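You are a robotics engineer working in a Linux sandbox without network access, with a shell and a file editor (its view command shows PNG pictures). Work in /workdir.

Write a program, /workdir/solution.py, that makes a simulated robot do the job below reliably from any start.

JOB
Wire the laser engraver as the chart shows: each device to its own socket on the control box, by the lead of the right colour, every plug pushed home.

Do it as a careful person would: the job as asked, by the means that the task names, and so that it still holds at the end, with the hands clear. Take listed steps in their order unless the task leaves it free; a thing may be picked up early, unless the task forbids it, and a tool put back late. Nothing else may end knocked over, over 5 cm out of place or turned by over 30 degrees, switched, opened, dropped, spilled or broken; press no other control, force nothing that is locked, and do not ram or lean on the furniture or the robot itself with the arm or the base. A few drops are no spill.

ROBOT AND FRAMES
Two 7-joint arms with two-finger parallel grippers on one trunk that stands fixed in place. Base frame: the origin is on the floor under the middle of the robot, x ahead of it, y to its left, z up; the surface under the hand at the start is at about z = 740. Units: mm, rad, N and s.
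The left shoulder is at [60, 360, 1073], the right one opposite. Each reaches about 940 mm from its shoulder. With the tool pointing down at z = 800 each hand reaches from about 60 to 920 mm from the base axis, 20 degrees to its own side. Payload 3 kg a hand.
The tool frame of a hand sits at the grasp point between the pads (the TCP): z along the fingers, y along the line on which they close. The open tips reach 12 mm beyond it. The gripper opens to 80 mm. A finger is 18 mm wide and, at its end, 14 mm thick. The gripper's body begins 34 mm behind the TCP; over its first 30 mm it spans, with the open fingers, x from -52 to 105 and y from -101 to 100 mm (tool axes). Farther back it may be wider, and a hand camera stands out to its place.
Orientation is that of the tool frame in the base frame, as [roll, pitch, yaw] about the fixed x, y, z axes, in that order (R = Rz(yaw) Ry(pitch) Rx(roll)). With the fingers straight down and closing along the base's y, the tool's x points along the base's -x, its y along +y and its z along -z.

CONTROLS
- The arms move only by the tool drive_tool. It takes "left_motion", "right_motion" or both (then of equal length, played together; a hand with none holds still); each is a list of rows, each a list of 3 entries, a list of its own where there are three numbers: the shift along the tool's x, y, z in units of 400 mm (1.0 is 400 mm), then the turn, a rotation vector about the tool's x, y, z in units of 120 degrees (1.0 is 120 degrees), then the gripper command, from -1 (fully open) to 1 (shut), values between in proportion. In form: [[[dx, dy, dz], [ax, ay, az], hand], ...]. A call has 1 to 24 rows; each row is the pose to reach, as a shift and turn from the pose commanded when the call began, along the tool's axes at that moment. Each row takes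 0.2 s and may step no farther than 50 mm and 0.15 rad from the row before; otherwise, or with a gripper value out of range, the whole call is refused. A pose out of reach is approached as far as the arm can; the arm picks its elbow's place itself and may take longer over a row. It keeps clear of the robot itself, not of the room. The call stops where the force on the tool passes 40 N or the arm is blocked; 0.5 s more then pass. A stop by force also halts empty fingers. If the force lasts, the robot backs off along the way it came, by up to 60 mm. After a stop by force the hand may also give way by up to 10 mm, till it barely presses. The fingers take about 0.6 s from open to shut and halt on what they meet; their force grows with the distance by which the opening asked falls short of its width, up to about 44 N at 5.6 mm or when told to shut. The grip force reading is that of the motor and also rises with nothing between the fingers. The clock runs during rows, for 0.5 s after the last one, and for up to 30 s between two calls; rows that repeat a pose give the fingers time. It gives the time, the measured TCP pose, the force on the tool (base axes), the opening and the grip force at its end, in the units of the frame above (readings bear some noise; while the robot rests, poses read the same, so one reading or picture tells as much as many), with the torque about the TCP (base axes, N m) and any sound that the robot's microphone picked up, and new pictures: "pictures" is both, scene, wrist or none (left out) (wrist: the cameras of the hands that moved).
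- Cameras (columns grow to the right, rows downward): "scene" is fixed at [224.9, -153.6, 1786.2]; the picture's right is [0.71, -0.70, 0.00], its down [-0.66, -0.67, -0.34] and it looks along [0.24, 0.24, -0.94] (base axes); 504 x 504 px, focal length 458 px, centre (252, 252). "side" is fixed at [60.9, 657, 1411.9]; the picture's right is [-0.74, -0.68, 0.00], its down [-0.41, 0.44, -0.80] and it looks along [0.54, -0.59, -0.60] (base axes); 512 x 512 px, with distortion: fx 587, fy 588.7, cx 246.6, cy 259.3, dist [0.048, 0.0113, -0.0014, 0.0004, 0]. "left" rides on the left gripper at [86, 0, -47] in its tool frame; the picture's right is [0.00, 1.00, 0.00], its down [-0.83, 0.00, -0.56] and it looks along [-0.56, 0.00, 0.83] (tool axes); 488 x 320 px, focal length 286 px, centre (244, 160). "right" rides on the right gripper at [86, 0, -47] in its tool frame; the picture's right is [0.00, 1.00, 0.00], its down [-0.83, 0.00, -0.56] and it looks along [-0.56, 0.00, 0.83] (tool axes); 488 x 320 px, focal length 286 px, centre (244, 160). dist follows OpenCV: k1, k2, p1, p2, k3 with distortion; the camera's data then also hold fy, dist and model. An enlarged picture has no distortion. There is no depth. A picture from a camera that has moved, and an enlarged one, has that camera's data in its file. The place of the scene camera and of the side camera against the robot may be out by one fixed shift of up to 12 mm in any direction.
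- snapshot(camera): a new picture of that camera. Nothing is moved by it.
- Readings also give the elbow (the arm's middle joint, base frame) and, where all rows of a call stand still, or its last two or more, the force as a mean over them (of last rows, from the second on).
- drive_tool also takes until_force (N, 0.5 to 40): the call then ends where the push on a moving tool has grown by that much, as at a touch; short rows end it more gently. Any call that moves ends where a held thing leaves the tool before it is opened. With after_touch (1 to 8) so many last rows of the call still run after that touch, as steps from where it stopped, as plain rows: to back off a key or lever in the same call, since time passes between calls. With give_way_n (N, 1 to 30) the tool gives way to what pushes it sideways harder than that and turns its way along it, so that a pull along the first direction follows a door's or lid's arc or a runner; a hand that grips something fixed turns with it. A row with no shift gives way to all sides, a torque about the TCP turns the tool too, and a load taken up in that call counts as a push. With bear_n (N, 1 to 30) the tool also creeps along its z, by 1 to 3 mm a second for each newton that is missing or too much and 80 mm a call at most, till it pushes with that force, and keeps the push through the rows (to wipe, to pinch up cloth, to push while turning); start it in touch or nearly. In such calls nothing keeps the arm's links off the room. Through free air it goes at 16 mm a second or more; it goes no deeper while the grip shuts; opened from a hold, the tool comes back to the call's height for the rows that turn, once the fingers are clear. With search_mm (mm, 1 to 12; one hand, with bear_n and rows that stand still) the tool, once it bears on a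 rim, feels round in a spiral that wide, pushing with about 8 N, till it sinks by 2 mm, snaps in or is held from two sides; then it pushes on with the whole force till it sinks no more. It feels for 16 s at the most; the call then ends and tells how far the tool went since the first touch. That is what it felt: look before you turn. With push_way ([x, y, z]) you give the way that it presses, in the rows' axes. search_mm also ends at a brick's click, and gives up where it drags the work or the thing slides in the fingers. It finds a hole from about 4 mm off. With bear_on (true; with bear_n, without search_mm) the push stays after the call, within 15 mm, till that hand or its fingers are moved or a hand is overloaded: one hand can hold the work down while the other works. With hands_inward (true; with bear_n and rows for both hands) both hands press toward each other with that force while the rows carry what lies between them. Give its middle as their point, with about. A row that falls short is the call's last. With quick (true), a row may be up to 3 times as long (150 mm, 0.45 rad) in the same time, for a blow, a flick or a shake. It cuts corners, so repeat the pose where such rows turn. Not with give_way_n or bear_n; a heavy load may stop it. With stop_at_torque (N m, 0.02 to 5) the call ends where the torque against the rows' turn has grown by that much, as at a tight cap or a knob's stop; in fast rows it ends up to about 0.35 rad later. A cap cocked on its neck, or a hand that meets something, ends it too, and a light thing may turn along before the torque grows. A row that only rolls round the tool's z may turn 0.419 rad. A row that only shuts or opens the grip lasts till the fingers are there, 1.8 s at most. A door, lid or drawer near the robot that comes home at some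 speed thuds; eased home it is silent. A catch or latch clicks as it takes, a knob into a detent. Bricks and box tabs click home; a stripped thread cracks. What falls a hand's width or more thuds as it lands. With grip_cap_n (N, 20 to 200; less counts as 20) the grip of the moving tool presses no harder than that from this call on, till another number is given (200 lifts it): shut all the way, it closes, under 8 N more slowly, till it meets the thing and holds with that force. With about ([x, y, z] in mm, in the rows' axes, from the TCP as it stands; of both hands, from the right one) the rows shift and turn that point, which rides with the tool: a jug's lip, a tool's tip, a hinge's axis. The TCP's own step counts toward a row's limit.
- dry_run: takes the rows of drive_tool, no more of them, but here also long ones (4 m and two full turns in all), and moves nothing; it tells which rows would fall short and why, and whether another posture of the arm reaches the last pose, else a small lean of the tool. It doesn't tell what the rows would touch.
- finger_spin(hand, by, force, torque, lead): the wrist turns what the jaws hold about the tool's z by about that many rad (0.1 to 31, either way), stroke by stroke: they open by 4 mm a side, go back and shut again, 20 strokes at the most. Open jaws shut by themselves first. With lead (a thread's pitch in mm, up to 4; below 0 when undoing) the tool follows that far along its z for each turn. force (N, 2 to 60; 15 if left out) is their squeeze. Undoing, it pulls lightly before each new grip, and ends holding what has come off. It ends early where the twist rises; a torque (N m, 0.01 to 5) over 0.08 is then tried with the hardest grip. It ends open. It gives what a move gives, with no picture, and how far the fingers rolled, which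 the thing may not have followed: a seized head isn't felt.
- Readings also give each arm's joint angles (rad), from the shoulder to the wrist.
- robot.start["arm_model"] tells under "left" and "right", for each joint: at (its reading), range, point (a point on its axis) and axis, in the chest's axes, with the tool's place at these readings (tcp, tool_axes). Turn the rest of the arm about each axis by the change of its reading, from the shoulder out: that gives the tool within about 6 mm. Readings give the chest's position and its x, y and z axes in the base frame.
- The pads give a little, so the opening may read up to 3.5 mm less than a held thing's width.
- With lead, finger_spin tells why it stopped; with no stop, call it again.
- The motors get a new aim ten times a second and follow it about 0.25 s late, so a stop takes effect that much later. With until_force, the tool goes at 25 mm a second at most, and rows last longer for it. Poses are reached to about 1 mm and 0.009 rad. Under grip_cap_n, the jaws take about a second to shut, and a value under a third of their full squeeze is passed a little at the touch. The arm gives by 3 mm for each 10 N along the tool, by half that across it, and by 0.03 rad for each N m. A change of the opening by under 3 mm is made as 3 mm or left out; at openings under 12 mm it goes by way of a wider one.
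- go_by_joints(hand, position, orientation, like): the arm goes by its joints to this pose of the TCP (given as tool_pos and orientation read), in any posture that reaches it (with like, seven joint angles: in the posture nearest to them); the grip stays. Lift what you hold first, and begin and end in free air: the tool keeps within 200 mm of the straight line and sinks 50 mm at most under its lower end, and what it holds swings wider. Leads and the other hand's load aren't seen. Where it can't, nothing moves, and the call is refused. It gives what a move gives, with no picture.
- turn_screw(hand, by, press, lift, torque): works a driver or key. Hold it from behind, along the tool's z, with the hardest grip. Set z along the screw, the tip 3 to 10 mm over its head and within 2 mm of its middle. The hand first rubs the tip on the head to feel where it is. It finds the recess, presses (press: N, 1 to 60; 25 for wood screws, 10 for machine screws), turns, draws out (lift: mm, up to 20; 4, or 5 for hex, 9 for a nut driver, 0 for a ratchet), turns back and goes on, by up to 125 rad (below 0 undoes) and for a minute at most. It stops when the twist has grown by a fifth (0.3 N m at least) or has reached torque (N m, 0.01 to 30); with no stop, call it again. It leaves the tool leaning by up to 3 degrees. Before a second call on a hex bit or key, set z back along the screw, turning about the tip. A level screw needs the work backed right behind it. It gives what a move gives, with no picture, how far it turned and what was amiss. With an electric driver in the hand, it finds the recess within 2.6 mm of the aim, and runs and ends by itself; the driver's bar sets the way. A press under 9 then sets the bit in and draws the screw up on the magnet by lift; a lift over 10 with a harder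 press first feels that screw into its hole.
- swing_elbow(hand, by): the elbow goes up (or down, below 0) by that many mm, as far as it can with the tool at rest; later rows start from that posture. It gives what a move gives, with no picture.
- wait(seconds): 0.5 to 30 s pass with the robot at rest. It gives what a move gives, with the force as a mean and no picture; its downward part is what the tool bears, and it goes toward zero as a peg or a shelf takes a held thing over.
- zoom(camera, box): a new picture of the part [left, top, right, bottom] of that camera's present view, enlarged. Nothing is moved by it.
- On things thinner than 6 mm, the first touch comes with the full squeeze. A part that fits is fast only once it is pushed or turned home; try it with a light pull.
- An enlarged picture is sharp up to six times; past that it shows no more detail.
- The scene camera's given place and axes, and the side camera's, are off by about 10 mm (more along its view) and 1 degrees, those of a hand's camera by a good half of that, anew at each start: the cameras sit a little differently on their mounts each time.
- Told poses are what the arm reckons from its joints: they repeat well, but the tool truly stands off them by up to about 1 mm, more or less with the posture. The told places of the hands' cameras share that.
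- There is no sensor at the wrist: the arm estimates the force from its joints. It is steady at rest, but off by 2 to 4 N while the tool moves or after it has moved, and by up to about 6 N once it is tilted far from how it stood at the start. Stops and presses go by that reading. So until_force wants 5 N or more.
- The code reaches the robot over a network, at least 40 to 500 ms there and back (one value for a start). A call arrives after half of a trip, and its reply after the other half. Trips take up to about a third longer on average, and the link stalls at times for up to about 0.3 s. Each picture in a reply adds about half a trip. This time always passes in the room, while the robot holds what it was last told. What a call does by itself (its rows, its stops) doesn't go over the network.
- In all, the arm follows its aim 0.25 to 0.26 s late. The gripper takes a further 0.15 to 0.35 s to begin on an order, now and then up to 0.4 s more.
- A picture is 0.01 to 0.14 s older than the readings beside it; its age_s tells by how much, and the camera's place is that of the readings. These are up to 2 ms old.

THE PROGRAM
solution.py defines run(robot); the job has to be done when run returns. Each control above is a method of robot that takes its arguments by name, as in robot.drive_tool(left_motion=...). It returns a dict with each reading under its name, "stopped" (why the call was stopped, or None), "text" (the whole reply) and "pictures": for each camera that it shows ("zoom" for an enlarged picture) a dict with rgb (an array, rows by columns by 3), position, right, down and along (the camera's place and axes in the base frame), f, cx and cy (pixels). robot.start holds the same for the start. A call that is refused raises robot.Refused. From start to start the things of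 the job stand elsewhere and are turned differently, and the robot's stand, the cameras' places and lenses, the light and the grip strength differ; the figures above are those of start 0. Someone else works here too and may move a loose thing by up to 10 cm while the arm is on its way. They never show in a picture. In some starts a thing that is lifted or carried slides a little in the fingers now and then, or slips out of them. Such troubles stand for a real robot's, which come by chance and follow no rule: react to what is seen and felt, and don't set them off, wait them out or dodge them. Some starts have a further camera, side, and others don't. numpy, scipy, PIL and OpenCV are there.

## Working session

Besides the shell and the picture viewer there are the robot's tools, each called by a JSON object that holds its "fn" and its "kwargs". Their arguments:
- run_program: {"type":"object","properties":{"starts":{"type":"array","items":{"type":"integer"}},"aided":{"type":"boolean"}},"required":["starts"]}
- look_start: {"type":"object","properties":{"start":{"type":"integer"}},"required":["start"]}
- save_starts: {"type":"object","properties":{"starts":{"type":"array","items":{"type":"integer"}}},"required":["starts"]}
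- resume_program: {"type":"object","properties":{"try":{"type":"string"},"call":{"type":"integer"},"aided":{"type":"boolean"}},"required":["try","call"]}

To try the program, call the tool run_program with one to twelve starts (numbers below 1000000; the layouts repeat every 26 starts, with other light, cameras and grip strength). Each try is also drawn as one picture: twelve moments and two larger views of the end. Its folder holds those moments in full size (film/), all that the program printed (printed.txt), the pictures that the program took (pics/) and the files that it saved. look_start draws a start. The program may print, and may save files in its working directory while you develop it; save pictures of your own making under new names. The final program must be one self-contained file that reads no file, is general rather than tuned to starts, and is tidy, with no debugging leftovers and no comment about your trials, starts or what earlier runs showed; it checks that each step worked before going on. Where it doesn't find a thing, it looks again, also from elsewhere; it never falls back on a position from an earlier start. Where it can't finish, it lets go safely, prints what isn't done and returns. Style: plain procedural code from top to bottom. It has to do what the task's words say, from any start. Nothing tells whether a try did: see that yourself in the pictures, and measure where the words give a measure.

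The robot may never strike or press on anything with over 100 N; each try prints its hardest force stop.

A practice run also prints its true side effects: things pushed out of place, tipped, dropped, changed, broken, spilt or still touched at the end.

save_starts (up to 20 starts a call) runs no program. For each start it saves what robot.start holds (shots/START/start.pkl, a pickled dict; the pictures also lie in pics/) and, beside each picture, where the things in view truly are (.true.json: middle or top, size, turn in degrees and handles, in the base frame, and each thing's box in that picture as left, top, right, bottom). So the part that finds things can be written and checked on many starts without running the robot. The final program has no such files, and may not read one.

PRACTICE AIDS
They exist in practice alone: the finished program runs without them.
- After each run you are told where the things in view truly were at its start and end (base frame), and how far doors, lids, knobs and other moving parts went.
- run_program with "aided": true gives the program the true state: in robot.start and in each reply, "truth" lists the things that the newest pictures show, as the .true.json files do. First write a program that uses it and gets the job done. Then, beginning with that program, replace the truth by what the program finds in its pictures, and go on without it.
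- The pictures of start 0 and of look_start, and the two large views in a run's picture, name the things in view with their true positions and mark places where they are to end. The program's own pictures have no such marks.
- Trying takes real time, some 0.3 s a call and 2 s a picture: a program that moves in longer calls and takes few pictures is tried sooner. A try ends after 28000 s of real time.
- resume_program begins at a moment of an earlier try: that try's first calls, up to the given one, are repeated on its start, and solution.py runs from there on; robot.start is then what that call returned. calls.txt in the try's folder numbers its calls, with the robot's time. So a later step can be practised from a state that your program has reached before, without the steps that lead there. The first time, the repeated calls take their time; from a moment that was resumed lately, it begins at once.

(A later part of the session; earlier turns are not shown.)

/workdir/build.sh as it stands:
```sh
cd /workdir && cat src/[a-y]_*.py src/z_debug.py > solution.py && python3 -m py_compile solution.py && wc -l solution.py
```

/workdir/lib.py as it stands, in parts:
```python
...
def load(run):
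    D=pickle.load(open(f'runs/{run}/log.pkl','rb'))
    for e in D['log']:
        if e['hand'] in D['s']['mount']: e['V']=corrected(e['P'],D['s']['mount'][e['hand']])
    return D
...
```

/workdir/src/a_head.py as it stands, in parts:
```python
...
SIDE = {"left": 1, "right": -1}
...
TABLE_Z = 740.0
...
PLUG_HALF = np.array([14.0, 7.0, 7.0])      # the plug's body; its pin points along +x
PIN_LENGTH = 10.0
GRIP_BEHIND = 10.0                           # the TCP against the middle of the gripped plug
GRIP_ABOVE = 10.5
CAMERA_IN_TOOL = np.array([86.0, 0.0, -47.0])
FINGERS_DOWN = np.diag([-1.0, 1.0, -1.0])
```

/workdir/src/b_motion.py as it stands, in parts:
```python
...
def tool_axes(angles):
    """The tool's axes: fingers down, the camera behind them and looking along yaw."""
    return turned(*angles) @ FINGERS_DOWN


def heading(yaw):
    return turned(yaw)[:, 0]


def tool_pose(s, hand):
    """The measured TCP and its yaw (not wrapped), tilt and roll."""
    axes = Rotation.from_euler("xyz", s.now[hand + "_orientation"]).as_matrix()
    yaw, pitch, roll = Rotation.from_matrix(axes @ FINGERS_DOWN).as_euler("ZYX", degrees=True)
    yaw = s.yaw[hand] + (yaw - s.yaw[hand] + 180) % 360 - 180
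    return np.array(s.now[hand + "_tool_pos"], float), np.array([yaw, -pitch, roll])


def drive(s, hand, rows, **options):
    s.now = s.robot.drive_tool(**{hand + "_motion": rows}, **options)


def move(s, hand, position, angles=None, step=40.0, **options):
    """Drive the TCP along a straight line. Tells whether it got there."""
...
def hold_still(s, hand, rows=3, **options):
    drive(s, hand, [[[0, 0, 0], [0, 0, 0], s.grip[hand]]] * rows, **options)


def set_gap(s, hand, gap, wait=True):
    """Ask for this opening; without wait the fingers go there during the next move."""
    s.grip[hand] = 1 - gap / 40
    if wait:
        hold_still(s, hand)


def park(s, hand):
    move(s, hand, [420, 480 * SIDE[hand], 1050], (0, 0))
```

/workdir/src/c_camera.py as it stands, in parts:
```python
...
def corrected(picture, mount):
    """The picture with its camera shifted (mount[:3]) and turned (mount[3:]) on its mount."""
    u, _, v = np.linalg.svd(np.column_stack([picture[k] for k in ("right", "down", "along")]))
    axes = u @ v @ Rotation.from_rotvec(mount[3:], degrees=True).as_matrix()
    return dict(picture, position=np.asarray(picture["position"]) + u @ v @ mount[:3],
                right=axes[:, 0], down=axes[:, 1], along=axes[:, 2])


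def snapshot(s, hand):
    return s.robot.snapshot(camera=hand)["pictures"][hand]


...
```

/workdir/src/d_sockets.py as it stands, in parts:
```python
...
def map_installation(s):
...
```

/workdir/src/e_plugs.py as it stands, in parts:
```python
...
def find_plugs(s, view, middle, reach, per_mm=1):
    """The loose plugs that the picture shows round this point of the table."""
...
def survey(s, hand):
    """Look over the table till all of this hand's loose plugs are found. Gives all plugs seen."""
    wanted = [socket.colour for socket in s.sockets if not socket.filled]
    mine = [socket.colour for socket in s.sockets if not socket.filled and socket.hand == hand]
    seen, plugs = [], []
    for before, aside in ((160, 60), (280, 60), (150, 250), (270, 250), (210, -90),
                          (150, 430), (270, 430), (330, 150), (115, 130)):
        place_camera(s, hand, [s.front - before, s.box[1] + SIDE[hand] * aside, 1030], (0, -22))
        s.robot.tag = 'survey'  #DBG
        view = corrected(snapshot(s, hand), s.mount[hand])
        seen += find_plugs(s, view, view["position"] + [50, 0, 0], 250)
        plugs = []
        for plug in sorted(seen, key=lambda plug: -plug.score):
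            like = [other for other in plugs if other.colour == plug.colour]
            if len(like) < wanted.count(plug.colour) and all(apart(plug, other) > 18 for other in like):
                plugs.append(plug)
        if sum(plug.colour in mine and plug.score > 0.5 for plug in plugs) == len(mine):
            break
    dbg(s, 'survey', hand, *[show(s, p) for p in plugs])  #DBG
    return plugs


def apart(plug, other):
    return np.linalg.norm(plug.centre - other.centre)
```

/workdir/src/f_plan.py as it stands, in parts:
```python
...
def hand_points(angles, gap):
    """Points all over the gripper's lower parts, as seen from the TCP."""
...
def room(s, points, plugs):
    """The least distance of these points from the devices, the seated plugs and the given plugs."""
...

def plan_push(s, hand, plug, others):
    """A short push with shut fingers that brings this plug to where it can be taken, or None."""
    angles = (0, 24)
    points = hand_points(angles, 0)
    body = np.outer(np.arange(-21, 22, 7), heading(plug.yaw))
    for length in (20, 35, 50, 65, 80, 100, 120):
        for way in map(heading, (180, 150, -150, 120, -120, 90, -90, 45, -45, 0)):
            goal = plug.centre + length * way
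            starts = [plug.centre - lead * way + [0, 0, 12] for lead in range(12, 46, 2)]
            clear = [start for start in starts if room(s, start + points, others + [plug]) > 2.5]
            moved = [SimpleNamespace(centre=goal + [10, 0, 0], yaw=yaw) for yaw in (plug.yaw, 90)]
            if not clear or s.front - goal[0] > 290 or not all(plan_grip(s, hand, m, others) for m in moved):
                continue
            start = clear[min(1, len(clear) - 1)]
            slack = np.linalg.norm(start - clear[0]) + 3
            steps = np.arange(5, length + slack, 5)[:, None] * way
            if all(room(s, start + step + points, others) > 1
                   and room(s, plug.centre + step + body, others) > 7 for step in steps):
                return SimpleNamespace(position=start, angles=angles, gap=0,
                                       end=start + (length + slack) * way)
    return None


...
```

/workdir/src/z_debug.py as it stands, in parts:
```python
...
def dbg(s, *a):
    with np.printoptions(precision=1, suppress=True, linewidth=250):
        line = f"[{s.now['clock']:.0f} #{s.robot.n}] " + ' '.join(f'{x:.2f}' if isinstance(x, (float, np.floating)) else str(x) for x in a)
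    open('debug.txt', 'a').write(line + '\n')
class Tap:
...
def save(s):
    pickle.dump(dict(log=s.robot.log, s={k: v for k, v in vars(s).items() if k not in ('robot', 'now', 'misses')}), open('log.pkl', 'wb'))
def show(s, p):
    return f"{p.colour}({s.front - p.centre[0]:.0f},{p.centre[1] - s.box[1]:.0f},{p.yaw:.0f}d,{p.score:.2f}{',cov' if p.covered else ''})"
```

```bash
cd /workdir; grep -v '^ \[' runs/012_start19/debug.txt | cut -c1-230 | grep -v survey
```

```text
[36 #28] mount left [-4.7  9.  12.3  0.5 -0.3 -0.2] [7 8 7 6 6 5 6 4 4] [[663.2 209.  780.8]
[45 #31] MISS right [569.9 109.  889.7] [ 0. 15.  0.] [ 3.1 -1.3  2.1] [-0.5 -0.2  0.3] None [0.73, 0.58, 0.03, 1.78, -0.33, 0.62, 1.02]
[73 #54] mount right [-7.  -0.5 -2.  -0.  -0.1 -0.5] [5 6 7 7 7 8 5 4 3] [[ 664.3  210.4  780.6]
[84 #60] choice blue(134,-18,-90d,0.72) plan_grip (np.float64(-90.0), 16) 28 [ 0.  10.  10.5] [0. 0. 0.]
[90 #62] hover blue(92,-17,90d,0.74) blue(135,-18,90d,0.70) white(169,-58,80d,0.79)
[98 #65] gripped 12.90
[120 #71] insert AIR on the device snap [20.7  0.3  0.4] [-6.2, 0.5, 1.3] 12.90 stopped in row 3 (left hand): it sank and bears again, or is held from two sides; the commanded pose is now the measured one [[7.1, 0.2, 0.6]]
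[130 #78] choice blue(117,105,-100d,0.66) plan_grip (np.float64(-100.0), 16) 28 [ 1.7  9.8 10.5] [0. 0. 0.]
[136 #80] hover blue(118,104,80d,0.69) red(177,107,-120d,0.66)
[143 #83] gripped 12.90
[161 #89] insert AIR on the control box snap [20.3  1.2  0.2] [-0.2, 2.0, -0.2] 12.90 stopped in row 3 (left hand): it sank and bears again, or is held from two sides; the commanded pose is now the measured one [[6.9, 0.2, 0.7]]
[171 #96] choice red(177,107,-120d,0.69) plan_grip (np.float64(-120.0), 16) 28 [ 5.   8.7 10.5] [0. 0. 0.]
[178 #98] hover red(218,140,75d,0.82) red(177,106,60d,0.69)
[185 #101] gripped 13.30
[211 #107] insert POWER on the device snap [20.9  1.8 -0.3] [-5.0, 0.1, 2.7] 12.90 stopped in row 3 (left hand): it sank and bears again, or is held from two sides; the commanded pose is now the measured one [[5.9, 0.1, 0.4]]
[227 #116] choice red(158,286,-100d,0.67) plan_grip (np.float64(-100.0), 16) 28 [ 1.7  9.8 10.5] [0. 0. 0.]
[234 #118] hover red(159,285,80d,0.65)
[241 #121] gripped 12.90
[265 #127] insert POWER on the control box snap [19.8  0.4 -0.3] [-3.1, 1.4, 0.1] 12.90 stopped in row 3 (left hand): it sank and bears again, or is held from two sides; the commanded pose is now the measured one [[6.7, -0.1, 0.5]
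[275 #134] choice green(259,133,-80d,0.67) plan_grip (np.float64(-80.0), 16) 28 [-1.7  9.8 10.5] [0. 0. 0.]
[280 #136] hover green(301,126,95d,0.71) green(258,132,100d,0.67)
[287 #139] gripped 12.90
[311 #145] insert FAN on the device snap [19.2  1.   0.3] [-3.9, 1.7, 2.0] 12.90 stopped in row 3 (left hand): it sank and bears again, or is held from two sides; the commanded pose is now the measured one [[7.3, 0.2, 0.6]]
[320 #152] choice green(297,126,-100d,0.65) plan_grip (np.float64(-100.0), 16) 28 [ 1.7  9.8 10.5] [0. 0. 0.]
[326 #154] hover green(297,124,75d,0.71) white(367,104,0d,0.43)
[334 #157] gripped 12.90
[356 #163] insert FAN on the control box snap [21.3  1.5 -0.6] [-5.9, 1.4, 1.7] 12.90 stopped in row 3 (left hand): it sank and bears again, or is held from two sides; the commanded pose is now the measured one [[7.3, 0.1, 0.8]]
[371 #171] choice orange(98,-147,70d,0.72) plan_grip (np.float64(70.0), 24) 28 [-3.4 -9.4 10.5] [0. 0. 0.]
[377 #173] hover orange(99,-147,70d,0.74) orange(58,-159,70d,0.72)
[383 #176] gripped 12.90
[399 #182] insert Y on the device snap [17.7 -0.7  0.6] [-0.4, -0.4, 0.9] 12.90 stopped in row 3 (right hand): it sank and bears again, or is held from two sides; the commanded pose is now the measured one [[7.2, 0.3, 0.9]]
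[409 #189] choice white(168,-56,80d,0.77) plan_grip (np.float64(80.0), 16) 28 [-1.7 -9.8 10.5] [0. 0. 0.]
[416 #191] hover white(168,-57,85d,0.86) white(210,-52,85d,0.84)
[423 #194] gripped 12.90
[448 #200] insert LASER on the device snap [18.5 -0.1  0. ] [-4.9, 1.1, 2.0] 12.90 stopped in row 3 (right hand): it sank and bears again, or is held from two sides; the commanded pose is now the measured one [[5.8, 0.1, 0.5]]
[457 #207] choice white(211,-93,90d,0.75) plan_grip (np.float64(90.0), 16) 28 [  0.  -10.   10.5] [0. 0. 0.]
[464 #209] hover white(212,-93,85d,0.86) yellow(270,-97,40d,0.70)
[470 #212] gripped 12.90
[489 #218] insert LASER on the control box snap [19.1 -0.7  0.5] [1.6, 0.9, 0.5] 12.90 stopped in row 3 (right hand): it sank and bears again, or is held from two sides; the commanded pose is now the measured one [[5.7, -0.2, 0.4]
[497 #225] choice yellow(268,-99,40d,0.68) plan_push (0, 24) 0 [29.4 17.  12. ] [-21.7 -12.5   0. ]
[502 #227] hover
[508 #232] choice yellow(269,-99,40d,0.68) plan_push (0, 24) 0 [29.4 17.  12. ] [-21.7 -12.5   0. ]
[515 #234] hover
[521 #239] choice yellow(268,-99,40d,0.68) plan_grip (np.float64(40.0), 16) 22 [-7.7 -6.4 10.5] [0. 0. 0.]
[526 #241] hover yellow(269,-98,40d,0.71) yellow(292,-68,50d,0.71)
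[533 #246] choice yellow(268,-99,40d,0.66) plan_grip (np.float64(40.0), 16) 22 [-7.7 -6.4 10.5] [0. 0. 0.]
[540 #248] hover yellow(269,-98,40d,0.72) yellow(292,-68,50d,0.71)
[547 #253] choice yellow(269,-99,40d,0.67) plan_push (0, 24) 0 [29.4 17.  12. ] [-21.7 -12.5   0. ]
[557 #255] hover
[562 #260] choice yellow(268,-99,40d,0.69) plan_grip (np.float64(40.0), 16) 22 [-7.7 -6.4 10.5] [0. 0. 0.]
[572 #262] hover yellow(292,-67,50d,0.71) yellow(268,-97,40d,0.71)
[579 #265] gripped 13.30
[612 #271] insert X on the device None [15.3  0.5 -0.2] [1.8, 2.4, 0.5] 13.30 stopped in row 3 (right hand): it sank and bears again, or is held from two sides; the commanded pose is now the measured one [[2.6, 1.2, -0.2]]
[624 #273] insert X on the device None [14.6 -1.4  0.2] [2.6, -0.3, 0.2] 13.30 stopped in row 3 (right hand): it sank and bears again, or is held from two sides; the commanded pose is now the measured one [[2.4, -0.9, 0.2]]
[644 #285] choice yellow(101,-445,-10d,0.73) plan_grip (np.float64(-10.0), 16) 28 [-9.8  1.7 10.5] [0. 0. 0.]
[649 #287] hover yellow(101,-444,-10d,0.71)
[656 #290] gripped 12.90
[673 #296] insert X on the device snap [18.6 -1.  -0.3] [-3.3, 1.4, 0.1] 12.90 stopped in row 3 (right hand): it sank and bears again, or is held from two sides; the commanded pose is now the measured one [[7.4, -0.3, 0.7]]
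[683 #303] choice yellow(308,-69,90d,0.73) plan_grip (np.float64(90.0), 16) 28 [  0.  -10.   10.5] [0. 0. 0.]
[689 #305] hover yellow(309,-69,90d,0.72)
[696 #308] gripped 12.90
[723 #314] insert X on the control box None [14.9 -2.   2.7] [-0.9, -0.4, 0.3] 12.90 stopped in row 3 (right hand): it sank and bears again, or is held from two sides; the commanded pose is now the measured one [[3.5, -0.6, 2.5]]
[728 #316] insert X on the control box snap [19.  -1.1  2.1] [-1.0, 1.4, 1.3] 12.90 stopped in row 3 (right hand): it sank and bears again, or is held from two sides; the commanded pose is now the measured one [[9.1, -1.1, 2.4]]
```

View /workdir/runs/012_start19/film.png

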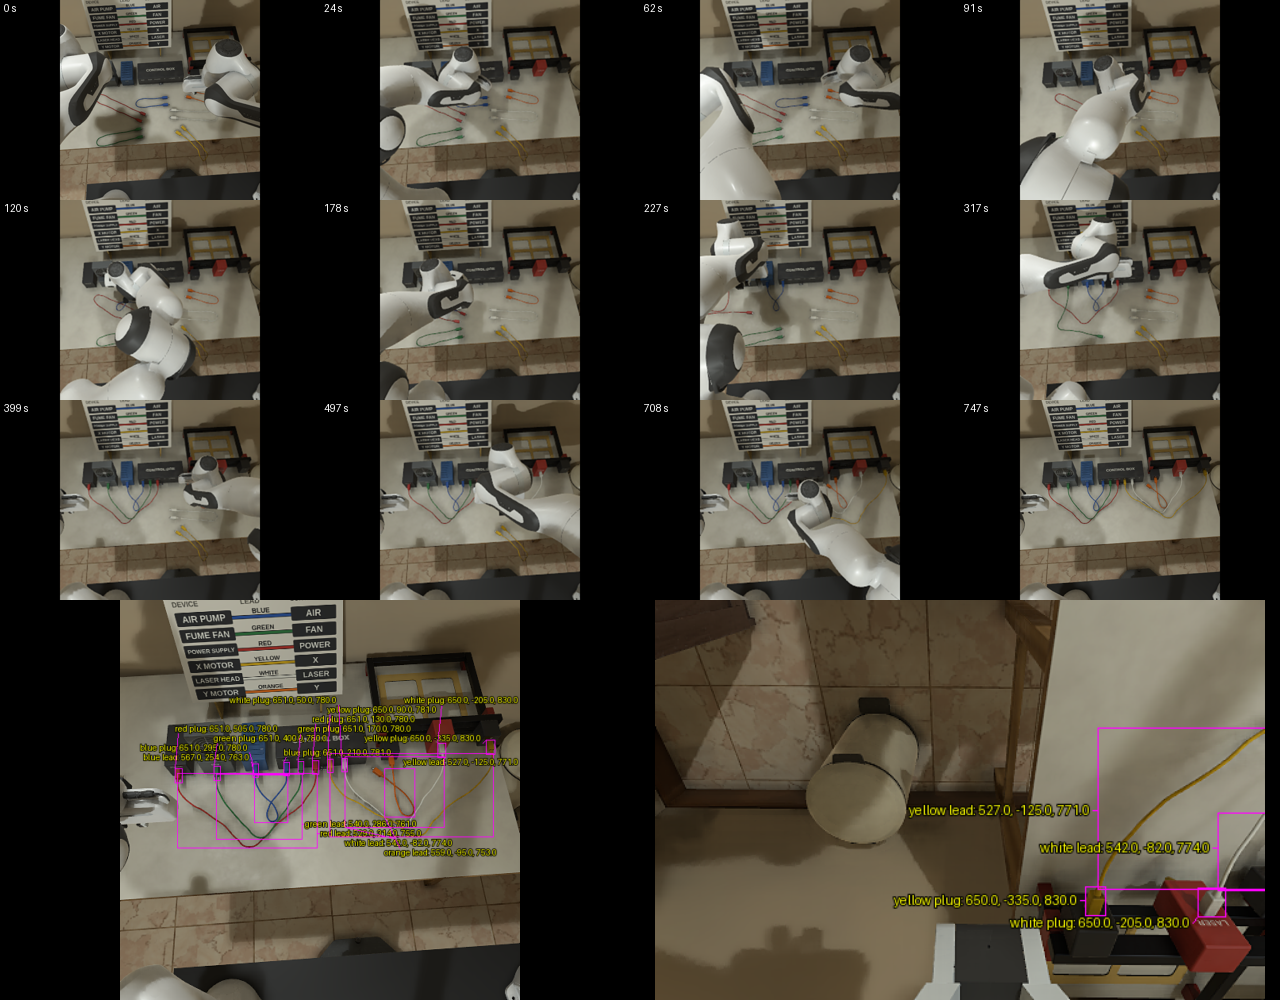

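```bash
cd /workdir && grep survey runs/012_start19/debug.txt | tail -12 | cut -c1-200 | awk 'NR%3==1'; echo; grep -v '^ \[' runs/012_start0/debug.txt | sed 's/np.float64//; s/stopped in row.*measured one//' | cut -c1-170 | awk '!/survey/' | head -70
```

```text
[371 #171] survey right white(168,-57,80d,0.79) white(209,-51,80d,0.77) orange(98,-147,70d,0.72) orange(59,-161,70d,0.72) yellow(292,-68,50d,0.70) yellow(268,-98,40d,0.69)
[497 #225] survey right orange(30,-156,40d,0.70) yellow(291,-69,50d,0.69) yellow(268,-99,40d,0.68)
[533 #246] survey right orange(30,-156,50d,0.71) yellow(292,-69,50d,0.70) yellow(268,-99,40d,0.66)
[644 #285] survey right yellow(101,-445,-10d,0.73) orange(30,-156,50d,0.70) yellow(310,-67,70d,0.67)

[34 #28] mount left [-0.3 -5.5  0.2  0.1 -0.3 -0.6] [7 8 8 6 6 5 5 6 4] [[614.9 111.7 781.7]
[64 #54] mount right [-1.3 -1.3  5.1 -0.   0.2 -0. ] [5 6 7 7 7 8 5 4 3] [[ 615.   109.7  781.6]
[74 #60] choice blue(103,3,-80d,0.70) plan_grip ((-80.0), 16) 28 [-1.7  9.8 10.5] [0. 0. 0.]
[81 #62] hover blue(63,10,-80d,0.72) blue(105,2,-80d,0.68)
[88 #65] gripped 12.90
[108 #71] insert AIR on the device snap [15.7 -1.1 -0.5] [-2.8, 1.1, 0.6] 12.90  [[7.0, -0.3, 0.1]]
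[117 #78] choice blue(101,115,-100d,0.65) plan_push (0, 24) 0 [22.  0. 12.] [-25.   0.   0.]
[120 #80] hover
[128 #85] choice red(187,27,-80d,0.74) plan_grip ((-80.0), 16) 28 [-1.7  9.8 10.5] [0. 0. 0.]
[134 #87] hover red(230,20,-80d,0.73) red(188,27,-80d,0.70)
[141 #90] gripped 12.90
[168 #96] insert POWER on the device snap [15.8 -1.4  0.3] [-4.8, 0.8, 0.0] 12.90  [[6.8, -0.4, 0.6]]
[179 #103] choice red(231,48,-80d,0.71) plan_grip ((-80.0), 16) 28 [-1.7  9.8 10.5] [0. 0. 0.]
[185 #105] hover red(233,46,-75d,0.70) white(266,70,165d,0.49)
[193 #110] choice red(232,48,-80d,0.69) plan_push (0, 24) 0 [20.8 12.  12. ] [-21.7 -12.5   0. ]
[197 #112] hover
[206 #117] choice green(266,93,-60d,0.71) plan_grip ((-60.0), 16) 28 [-5.   8.7 10.5] [0. 0. 0.]
[211 #119] hover green(304,76,-65d,0.71) green(266,92,-60d,0.67) red(232,46,-75d,0.71)
[218 #122] gripped 12.90
[255 #128] insert FAN on the device snap [16.6 -1.8  0.9] [-1.9, 1.2, 0.0] 12.90  [[6.5, -0.1, 1.6]]
[264 #135] choice green(296,81,-110d,0.70) plan_grip ((-110.0), 16) 28 [ 3.4  9.4 10.5] [0. 0. 0.]
[270 #137] hover green(297,80,-105d,0.70) red(234,45,-80d,0.59)
[277 #140] gripped 12.90
[311 #146] insert FAN on the control box None [12.7 -1.  -0.1] [-8.3, 1.4, -4.3] 12.90 None [[2.4, 0.6, 0.2]]
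[316 #148] insert FAN on the control box snap [16.7 -1.9  1.6] [-2.1, -0.2, -2.4] 12.90  [[9.0, -1.8, 0.1]]
[321 #153] choice blue(102,115,-100d,0.65) plan_push (0, 24) 0 [22.  0. 12.] [-25.   0.   0.]
[325 #155] hover
[328 #158] choice red(233,45,-80d,0.69) plan_grip ((-80.0), 16) 28 [-1.7  9.8 10.5] [0. 0. 0.]
[333 #160] hover red(233,44,-80d,0.69)
[340 #163] gripped 12.90
[358 #169] insert POWER on the control box None [14.7 -2.3  0.1] [-1.5, 2.8, 0.6] 12.90  [[5.5, -0.6, 1.1]]
[374 #171] insert POWER on the control box None [13.3 -0.6  1.6] [-1.1, 1.2, -0.2] 12.90  [[3.2, 0.9, 1.9]]
[386 #179] choice red(99,21,-50d,0.68) plan_grip ((-50.0), 16) 28 [-6.4  7.7 10.5] [0. 0. 0.]
[390 #181] hover red(99,20,-50d,0.68)
[397 #184] gripped 12.90
[412 #190] insert POWER on the control box snap [16.7 -2.   0.4] [-2.5, 0.8, -0.6] 12.90  [[7.5, -0.7, 1.5]]
[418 #195] choice blue(102,115,-100d,0.66) plan_push (0, 24) 0 [22.  0. 12.] [-25.   0.   0.]
[421 #197] hover
[424 #200] choice blue(102,114,-100d,0.64) plan_push (0, 24) 0 [22.  0. 12.] [-25.   0.   0.]
[428 #202] hover
[431 #205] choice blue(101,115,-100d,0.66) plan_push (0, 24) 0 [22.  0. 12.] [-25.   0.   0.]
[434 #207] hover
[438 #210] choice blue(101,114,-100d,0.67) plan_push (0, 24) 0 [22.  0. 12.] [-25.   0.   0.]
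[441 #212] hover
[456 #220] choice orange(60,-192,60d,0.71) plan_push (0, 24) 0 [27.7 16.  12. ] [-60.6 -35.    0. ]
[461 #222] hover orange(23,-211,65d,0.79)
[467 #227] choice white(166,-94,90d,0.79) plan_grip ((90.0), 16) 28 [  0.  -10.   10.5] [0. 0. 0.]
[474 #229] hover white(167,-94,95d,0.88) white(209,-98,95d,0.86)
[480 #232] gripped 12.90
[502 #238] insert LASER on the device snap [16.5 -0.6  0.1] [-2.1, -2.0, 0.8] 12.90  [[6.3, 0.1, 0.5]]
[514 #247] choice white(193,-182,80d,0.65) plan_grip ((80.0), 16) 28 [-1.7 -9.8 10.5] [0. 0. 0.]
[520 #249] hover white(195,-182,80d,0.87) yellow(248,-121,100d,0.56)
[527 #252] gripped 12.90
[547 #258] insert LASER on the control box snap [18.9 -0.6  0.5] [-0.9, -1.6, 0.3] 12.90  [[6.6, 0.3, 0.5]]
[555 #265] choice yellow(246,-123,100d,0.58) plan_grip ((100.0), 16) 28 [ 1.7 -9.8 10.5] [0. 0. 0.]
[561 #267] hover yellow(289,-130,105d,0.71) yellow(248,-122,100d,0.69)
[568 #270] gripped 12.90
[595 #276] insert X on the device snap [17.1 -0.3 -0.1] [-0.9, -0.7, 1.8] 12.90  [[6.1, -0.1, 0.4]]
[604 #283] choice yellow(288,-153,70d,0.65) plan_grip ((70.0), 16) 28 [-3.4 -9.4 10.5] [0. 0. 0.]
[611 #285] hover yellow(288,-152,75d,0.63)
[619 #288] gripped 12.90
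[627 #291] MISS right [495.4  -9.7 816.7] [ 0.  16.2  0. ] [-119.3  -81.1   -1.4] [52.4  0.3  0.5] None [2.86, -0.69, -1.96, 2.54, 1.51, -0.56, -1.8]
[627 #291] carry failed 12.90 [0.9, -0.6, 0.0]
[629 #293] MISS right [376.1 -90.8 758.5] [52.5 16.5  0.5] [-0.2 -1.6 48.7] [-0.1  0.   0.1] None [2.87, -0.71, -1.98, 2.55, 1.45, -0.57, -1.76]
[633 #297] MISS right [517.5 -49.8 954.2] [  0. -22.   0.] [-141.6  -47.4  -30.4] [45.9 34.4  0.7] None [2.85, -0.3, -2.02, 2.27, 2.66, -0.57, -2.77]
[635 #299] MISS right [397.5 -49.8 954.2] [  0. -22.   0.] [-22.3 -48.4 -30.4] [45.4 33.9  0.7] None [2.86, -0.3, -2.02, 2.26, 2.65, -0.58, -2.76]
[637 #301] MISS right [ 527.5 -239.8  954.2] [  0. -22.   0.] [-149.8  138.4  -31.3] [44.4 33.9  1. ] None [2.84, -0.31, -2.02, 2.26, 2.66, -0.58, -2.76]
[638 #303] MISS right [ 407.5 -239.8  954.2] [  0. -22.   0.] [-30.  135.1 -31. ] [44. 34.  1.] None [2.85, -0.29, -2.05, 2.27, 2.69, -0.57, -2.79]
[640 #305] MISS right [467.5 100.2 954.2] [  0. -22.   0.] [ -90.  -204.8  -31. ] [43.5 33.9  1. ] None [2.86, -0.29, -2.05, 2.27, 2.69, -0.57, -2.78]
[642 #307] MISS right [ 527.5 -419.8  954.2] [  0. -22.   0.] [-145.6  303.9  -30.9] [41.9 33.4  1.5] None [2.85, -0.27, -2.09, 2.27, 2.75, -0.56, -2.85]
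```

```bash
cd /workdir && sed -n '283,292p' runs/012_start0/calls.txt | cut -c1-200; python3 - <<'E'
import pickle,numpy as np
d=pickle.load(open('shots/0/start.pkl','rb'))
for h in ('left','right'):
    m=d['arm_model'][h]
    print(h,[ (np.round(j['range'],2).tolist()) for j in m['joints']] if 'joints' in m else m.keys())
    print([(np.round(j['point']).tolist(),np.round(j['axis'],2).tolist()) for j in m['joints']])
E
grep -n "def " base.py; grep -n -A22 "def ik" base.py
```

```text
283 604.6 s snapshot
284 611.4 s drive_tool
285 611.5 s snapshot
286 615.0 s drive_tool
287 617.4 s drive_tool
288 618.8 s drive_tool
289 620.4 s drive_tool
290 622.6 s drive_tool
291 626.6 s drive_tool
292 627.4 s drive_tool
left dict_keys(['at', 'range', 'point', 'axis', 'slides', 'tcp', 'tool_axes'])
4:def Rz(a): return Rot.from_euler('z',a).as_matrix()
5:def Ry(a): return Rot.from_euler('y',a).as_matrix()
7:def init(robot):
9:def pose(h):
11:def move(h,p,R,grip=None,step=45,**kw):
25:def snap(c,tag=''):
27:def zoom(c,box,tag=''):
29:def save():
32:def fk(M,q,chest=np.array([0,0,1073.])):
40:def ik(M,p,R,q0,qn=None,w=0.02):
43:    def f(q):
48:def still(h,n=3,grip=None,**kw):
52:def zoomat(c,X,w=122):
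40:def ik(M,p,R,q0,qn=None,w=0.02):
41-    lo,hi=np.array(M['range']).T
42-    qn=np.array(q0 if qn is None else qn)
43-    def f(q):
44-        a,B,_=fk(M,q)
45-        return np.r_[(a-p)/100,Rot.from_matrix(B@R.T).as_rotvec()*3,w*(q-qn)]
46-    s=least_squares(f,np.clip(q0,lo+.051,hi-.051),bounds=(lo+.05,hi-.05))
47-    return s.x,np.linalg.norm(s.fun[:6])
48-def still(h,n=3,grip=None,**kw):
49-    if grip is not None: S.grip[h]=grip
50-    S.last=S.robot.drive_tool(**{h+'_motion':[[[0,0,0],[0,0,0],S.grip[h]]]*n},**kw)
51-    print(' | '.join(l for l in S.last['text'].split('\n') if not l.startswith(('right_' if h=='left' else 'left_','chest','left_elbow','right_elbow','left joints','right joints'))))
52-def zoomat(c,X,w=122):
53-    p,R=pose(c); d=R.T@(np.array(X)-p)-[86,0,-47]
54-    z=d@[-.5628,0,.8266]; u=244+286.5*d[1]/z; v=160+286.5*(d@[-.8266,0,-.5628])/z
55-    h=w*320/488; u=np.clip(u,w/2,488-w/2); v=np.clip(v,h/2,320-h/2)
56-    return zoom(c,[u-w/2,v-h/2,u+w/2,v+h/2])Traceback (most recent call last):
  File "<stdin>", line 6, in <module>
KeyError: 'joints'
```

```bash
cd /workdir && python3 - <<'E'
s=open('src/f_plan.py').read()
a=s.index('def plan_push'); 
s=s[:a]+'''def free_place(s, plug, others):
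    """The nearest place for the plug with room all round it."""
    places = [np.array([s.front - before, plug.centre[1] + aside, TABLE_Z + PLUG_HALF[2]])
              for before in range(130, 270, 10) for aside in range(-120, 121, 10)]

    def cost(place):
        way = np.linalg.norm(place - plug.centre)
        crowding = max([55 - np.linalg.norm(place - other.centre) for other in others], default=0)
        return abs(way - 25) + 20 * max(crowding, 0)

    return min(places, key=cost)


def plan_pinch(s, hand, plug, others):
    """A way to pinch the plug's top, as square on as there is room, only to move it, or None."""
    for yaw in sorted(range(-90, 91, 5), key=lambda yaw: abs((plug.yaw - yaw + 45) % 90 - 45) + abs(yaw) / 5):
        gap = 2 * abs(heading(plug.yaw - yaw)[1::-1]) @ PLUG_HALF[:2] + 12
        position = plug.centre - 3 * heading(yaw) + [0, 0, PINCH_ABOVE]
        if room(s, position + hand_points((yaw, 16), gap), others) > 3:
            return SimpleNamespace(position=position, angles=(yaw, 16), gap=gap)
    return None


def choose(s, hand, plugs):
    """The next plug to deal with and how: those near the devices first, covered ones last."""
    colours = [socket.colour for socket in s.sockets if socket.hand == hand]
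    mine = sorted((plug for plug in plugs if plug.colour in colours), key=lambda plug: -plug.centre[0])
    for patience in range(6):
        for plug in mine:
            for planner in (plan_grip, plan_pinch):
                misses = sum(how is planner and apart(plug, old) < 12 for old, how in s.misses)
                if misses // 2 + plug.covered <= patience:
                    plan = planner(s, hand, plug, [other for other in plugs if other is not plug])
                    if plan:
                        return plug, planner, plan
    return None


'''
open('src/f_plan.py','w').write(s)
s=open('src/a_head.py').read()
s=s.replace('''GRIP_ABOVE = 10.5
''','''GRIP_ABOVE = 10.5
PINCH_ABOVE = 15.5                           # the fingertips then just clear the pin and the cord
''')
open('src/a_head.py','w').write(s)
s=open('src/b_motion.py').read()
s=s.replace('''    s.now = s.robot.drive_tool(**{hand + "_motion": rows}, **options)
''','''    s.now = s.robot.drive_tool(**{hand + "_motion": rows}, **options)
    trace(s, hand)  #DBG
''')
open('src/b_motion.py','w').write(s)
s=open('src/z_debug.py').read()
s+='''def trace(s, hand):
    p, a = tool_pose(s, hand)
    open('joints.txt', 'a').write(f"{s.robot.n} {hand[0]} {np.round(p).astype(int).tolist()} {np.round(a).astype(int).tolist()} q{np.round(s.now[hand + '_joint angles'], 1).tolist()} e{np.round(s.now[hand + '_elbow']).astype(int).tolist()} F{np.round(s.now[hand + '_ft_force']).astype(int).tolist()} g{s.now[hand + '_finger_gap']} {s.now.get('heard') or ''} {(s.now['stopped'] or '')[:70]}\\n")
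'''
open('src/z_debug.py','w').write(s)
E
cat > src/g_hands.py <<'E'
# ---------------------------------------------------------------- handling plugs

def approach(s, hand, plug, planner, plan, others):
    """Hover over the plug, look at it anew and lower the open fingers round it."""
    set_gap(s, hand, plan.gap, wait=False)
    if not move(s, hand, [*plan.position[:2], 900], (plan.angles[0], 5)):
        return False
    s.robot.tag = 'hover'  #DBG
    near = find_plugs(s, corrected(snapshot(s, hand), s.mount[hand]), plug.centre, 70, per_mm=2)
    dbg(s, 'hover', *[show(s, p) for p in near])  #DBG
    again = [other for other in near if other.colour == plug.colour and apart(plug, other) < 12]
    if not again:
        return False
    plug.centre = again[0].centre
    plug.yaw += (again[0].yaw - plug.yaw + 90) % 180 - 90
    plan = planner(s, hand, plug, others) or plan
    set_gap(s, hand, plan.gap, wait=False)
    return (move(s, hand, plan.position + [0, 0, 45], plan.angles, step=25)
            and move(s, hand, plan.position, step=10, until_force=10))


def gap(s, hand):
    return s.now[hand + "_finger_gap"]


def holding(s, hand):
    return 10 < gap(s, hand) < 15


def let_go(s, hand):
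    """Open the fingers a little and draw them up and back."""
    set_gap(s, hand, max(gap(s, hand) + 10, 24))
    here, (yaw, _, _) = tool_pose(s, hand)
    move(s, hand, here - 15 * heading(yaw) + [0, 0, 50], step=20)


def put_down(s, hand, height, others):
    """Lay the held plug on a free place of the table; height is the TCP's over its middle."""
    here, _ = tool_pose(s, hand)
    if gap(s, hand) > 2:
        place = free_place(s, SimpleNamespace(centre=here), others) + [0, 0, height + 0.5]
        level = max(here[2], place[2] + 18)
        for point in ([*here[:2], level], [*place[:2], level]):
            if not move(s, hand, point, until_force=15):
                break
        dbg(s, 'put down', place - here, gap(s, hand))  #DBG
        move(s, hand, [*tool_pose(s, hand)[0][:2], place[2]], step=10, until_force=8)
    let_go(s, hand)


def carry(s, hand, socket):
    """Take the held plug to just before the socket, turning it well clear of the devices."""
    here, (yaw, tilt, _) = tool_pose(s, hand)
    before = (socket.place + s.offset[hand]
              + [-PLUG_HALF[0] - PIN_LENGTH - GRIP_BEHIND - 7, 0, GRIP_ABOVE])
    clear = min(here[0], s.front - 120)
    way = (([here[0], here[1], here[2] + 25], yaw),
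           ([clear, here[1] + 0.2 * (before[1] - here[1]), here[2] + 55], yaw),
           ([s.front - 120, before[1], before[2] + 25], 0),
           (before + [0, 0, 20], 0), (before, 0))
    for place, turn in way:
        if not (move(s, hand, place, (turn, tilt), until_force=15) and holding(s, hand)):
            dbg(s, 'carry failed', s.now[hand + '_finger_gap'], s.now[hand + '_ft_force'])  #DBG
            return False
    return True


def snapped(s):
    return "snap" in (s.now.get("heard") or "")


def insert(s, hand, socket):
    """Feel the pin into the socket and push till the plug snaps home."""
    start, angles = tool_pose(s, hand)
    for search in (5, 10):
        hold_still(s, hand, bear_n=30, search_mm=search, push_way=tool_axes(angles)[0].tolist())
        here, _ = tool_pose(s, hand)
        depth = s.now.get(f"the {hand} tool went since the first touch", [0])[0]
        dbg(s, 'insert', socket.name, s.now.get('heard'), here - start, depth, gap(s, hand), (s.now['stopped'] or '')[28:50])  #DBG
        if not snapped(s) and depth > 4:
            move(s, hand, here + [10, 0, 0], step=2, until_force=38)
            dbg(s, 'push on', s.now.get('heard'), tool_pose(s, hand)[0] - start, s.now[hand + '_ft_force'])  #DBG
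        if snapped(s):
            s.offset[hand] += np.clip((here - start) * [0, 0.5, 0.5], -1, 1)
            return True
        move(s, hand, start, angles, step=10)
        if not holding(s, hand):
            break
    return False


def plug_in(s, hand, plug, others):
    """Bring the gripped plug home, a lead's first plug in the device and its second in the box."""
    socket = [socket for socket in s.sockets if socket.colour == plug.colour and not socket.filled][-1]
    if not holding(s, hand):
        let_go(s, hand)
    elif carry(s, hand, socket) and insert(s, hand, socket):
        socket.filled = True
        let_go(s, hand)
    else:
        put_down(s, hand, GRIP_ABOVE, others)


def wire_side(s, hand):
    for _ in range(24):
        if all(socket.filled for socket in s.sockets if socket.hand == hand):
            break
        set_gap(s, hand, 0, wait=False)
        plugs = survey(s, hand)
        choice = choose(s, hand, plugs)
        if choice is None:
            break
        plug, planner, plan = choice
        others = [other for other in plugs if other is not plug]
        dbg(s, 'choice', show(s, plug), planner.__name__, np.array(plan.angles), plan.gap)  #DBG
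        s.misses.append((plug, planner))
        if approach(s, hand, plug, planner, plan, others):
            set_gap(s, hand, 0)
            dbg(s, 'gripped', gap(s, hand))  #DBG
            if planner is plan_grip:
                plug_in(s, hand, plug, others)
            else:
                put_down(s, hand, PINCH_ABOVE, others)
        here, _ = tool_pose(s, hand)
        move(s, hand, [here[0] - 10, here[1], max(here[2], 920)])
        save(s)  #DBG
    park(s, hand)


def run(robot):
    robot = Tap(robot)  #DBG
    s = SimpleNamespace(robot=robot, now=robot.start, yaw={"left": 0.0, "right": 0.0},
                        grip={"left": -1.0, "right": -1.0}, mount={}, sockets=[], misses=[],
                        offset={hand: np.zeros(3) for hand in SIDE})
    if not map_installation(s):
        print("Not done: the sockets were not found, so no lead is plugged in.")
        return
    park(s, "right")
    for hand in SIDE:
        wire_side(s, hand)
    missing = [socket.name for socket in s.sockets if not socket.filled]
    print("Not done: no plug in " + ", ".join(missing) if missing else "All twelve plugs are home.")
E
sed -i 's/> 0.5 for plug in plugs/> 0.5 for plug in plugs/' src/e_plugs.py
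python3 - <<'E'
s=open('/workdir/src/e_plugs.py').read()
s=s.replace('''            like = [other for other in plugs if other.colour == plug.colour]
            if len(like) < wanted.count(plug.colour) and all(apart(plug, other) > 18 for other in like):
''','''            if (sum(other.colour == plug.colour for other in plugs) < wanted.count(plug.colour)
                    and all(apart(plug, other) > 12 for other in plugs)):
''')
open('/workdir/src/e_plugs.py','w').write(s)
E
sh build.sh; cat > show.sh <<'E'
#!/bin/sh
# show.sh RUN [pattern to drop]
grep -v '^ \[' /workdir/runs/$1/debug.txt | grep -Ev "${2:-survey|hover}" | sed 's/ on the control box/-box/; s/ on the device/-dev/; s/plan_//' | cut -c1-190
E
chmod +x show.sh
```

```text
682 solution.py
```

{"fn": "run_program", "kwargs": {"starts": [0], "aided": true}}

```text
start 0: the program ran to its end; ended at 993 s after 726 calls; force stops 0; side effects: none; picture: runs/013_start0/film.png
truly, at the start (base frame, mm): blue lead middle [513.0, 109.0, 743.0]; blue plug middle [552.0, 19.0, 747.0], turned -91.0 degrees; blue plug middle [511.0, 11.0, 747.0], turned -83.0 degrees; green lead middle [304.0, 216.0, 742.0]; green plug middle [352.0, 97.0, 747.0], turned -147.0 degrees; green plug middle [310.0, 88.0, 747.0], turned -166.0 degrees; red lead middle [380.0, 190.0, 742.0]; red plug middle [427.0, 36.0, 747.0], turned -93.0 degrees; red plug middle [386.0, 29.0, 747.0], turned -133.0 degrees; yellow lead middle [388.0, -283.0, 742.0]; yellow plug middle [367.0, -111.0, 747.0], turned -115.0 degrees; yellow plug middle [326.0, -121.0, 747.0], turned -107.0 degrees; white lead middle [440.0, -218.0, 742.0]; white plug middle [448.0, -85.0, 747.0], turned -118.0 degrees; white plug middle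 [406.0, -89.0, 747.0], turned -92.0 degrees; orange lead middle [528.0, -277.0, 743.0]
truly, at the end (base frame, mm): blue lead middle [508.0, 153.0, 762.0]; blue plug middle [600.0, 195.0, 780.0], turned 70.0 degrees; blue plug middle [600.0, 110.0, 781.0], turned 13.0 degrees; green lead middle [489.0, 186.0, 763.0]; green plug middle [601.0, 300.0, 780.0], turned 90.0 degrees; green plug middle [600.0, 70.0, 781.0], turned -2.0 degrees; red lead middle [478.0, 217.0, 756.0]; red plug middle [601.0, 405.0, 780.0], turned 133.0 degrees; red plug middle [600.0, 30.0, 781.0], turned 1.0 degrees; yellow lead middle [387.0, -283.0, 742.0]; yellow plug middle [367.0, -111.0, 747.0], turned -151.0 degrees; yellow plug middle [326.0, -121.0, 747.0], turned -107.0 degrees; white lead middle [436.0, -218.0, 742.0]; white plug middle [448.0, -85.0, 747.0], turned 112.0 degrees; white plug middle [406.0, -89.0, 747.0], turned -111.0 degrees; orange lead middle [507.0, -195.0, 765.0]
Not done: no plug in Y on the control box, LASER on the control box, LASER on the device, X on the control box, X on the device
```

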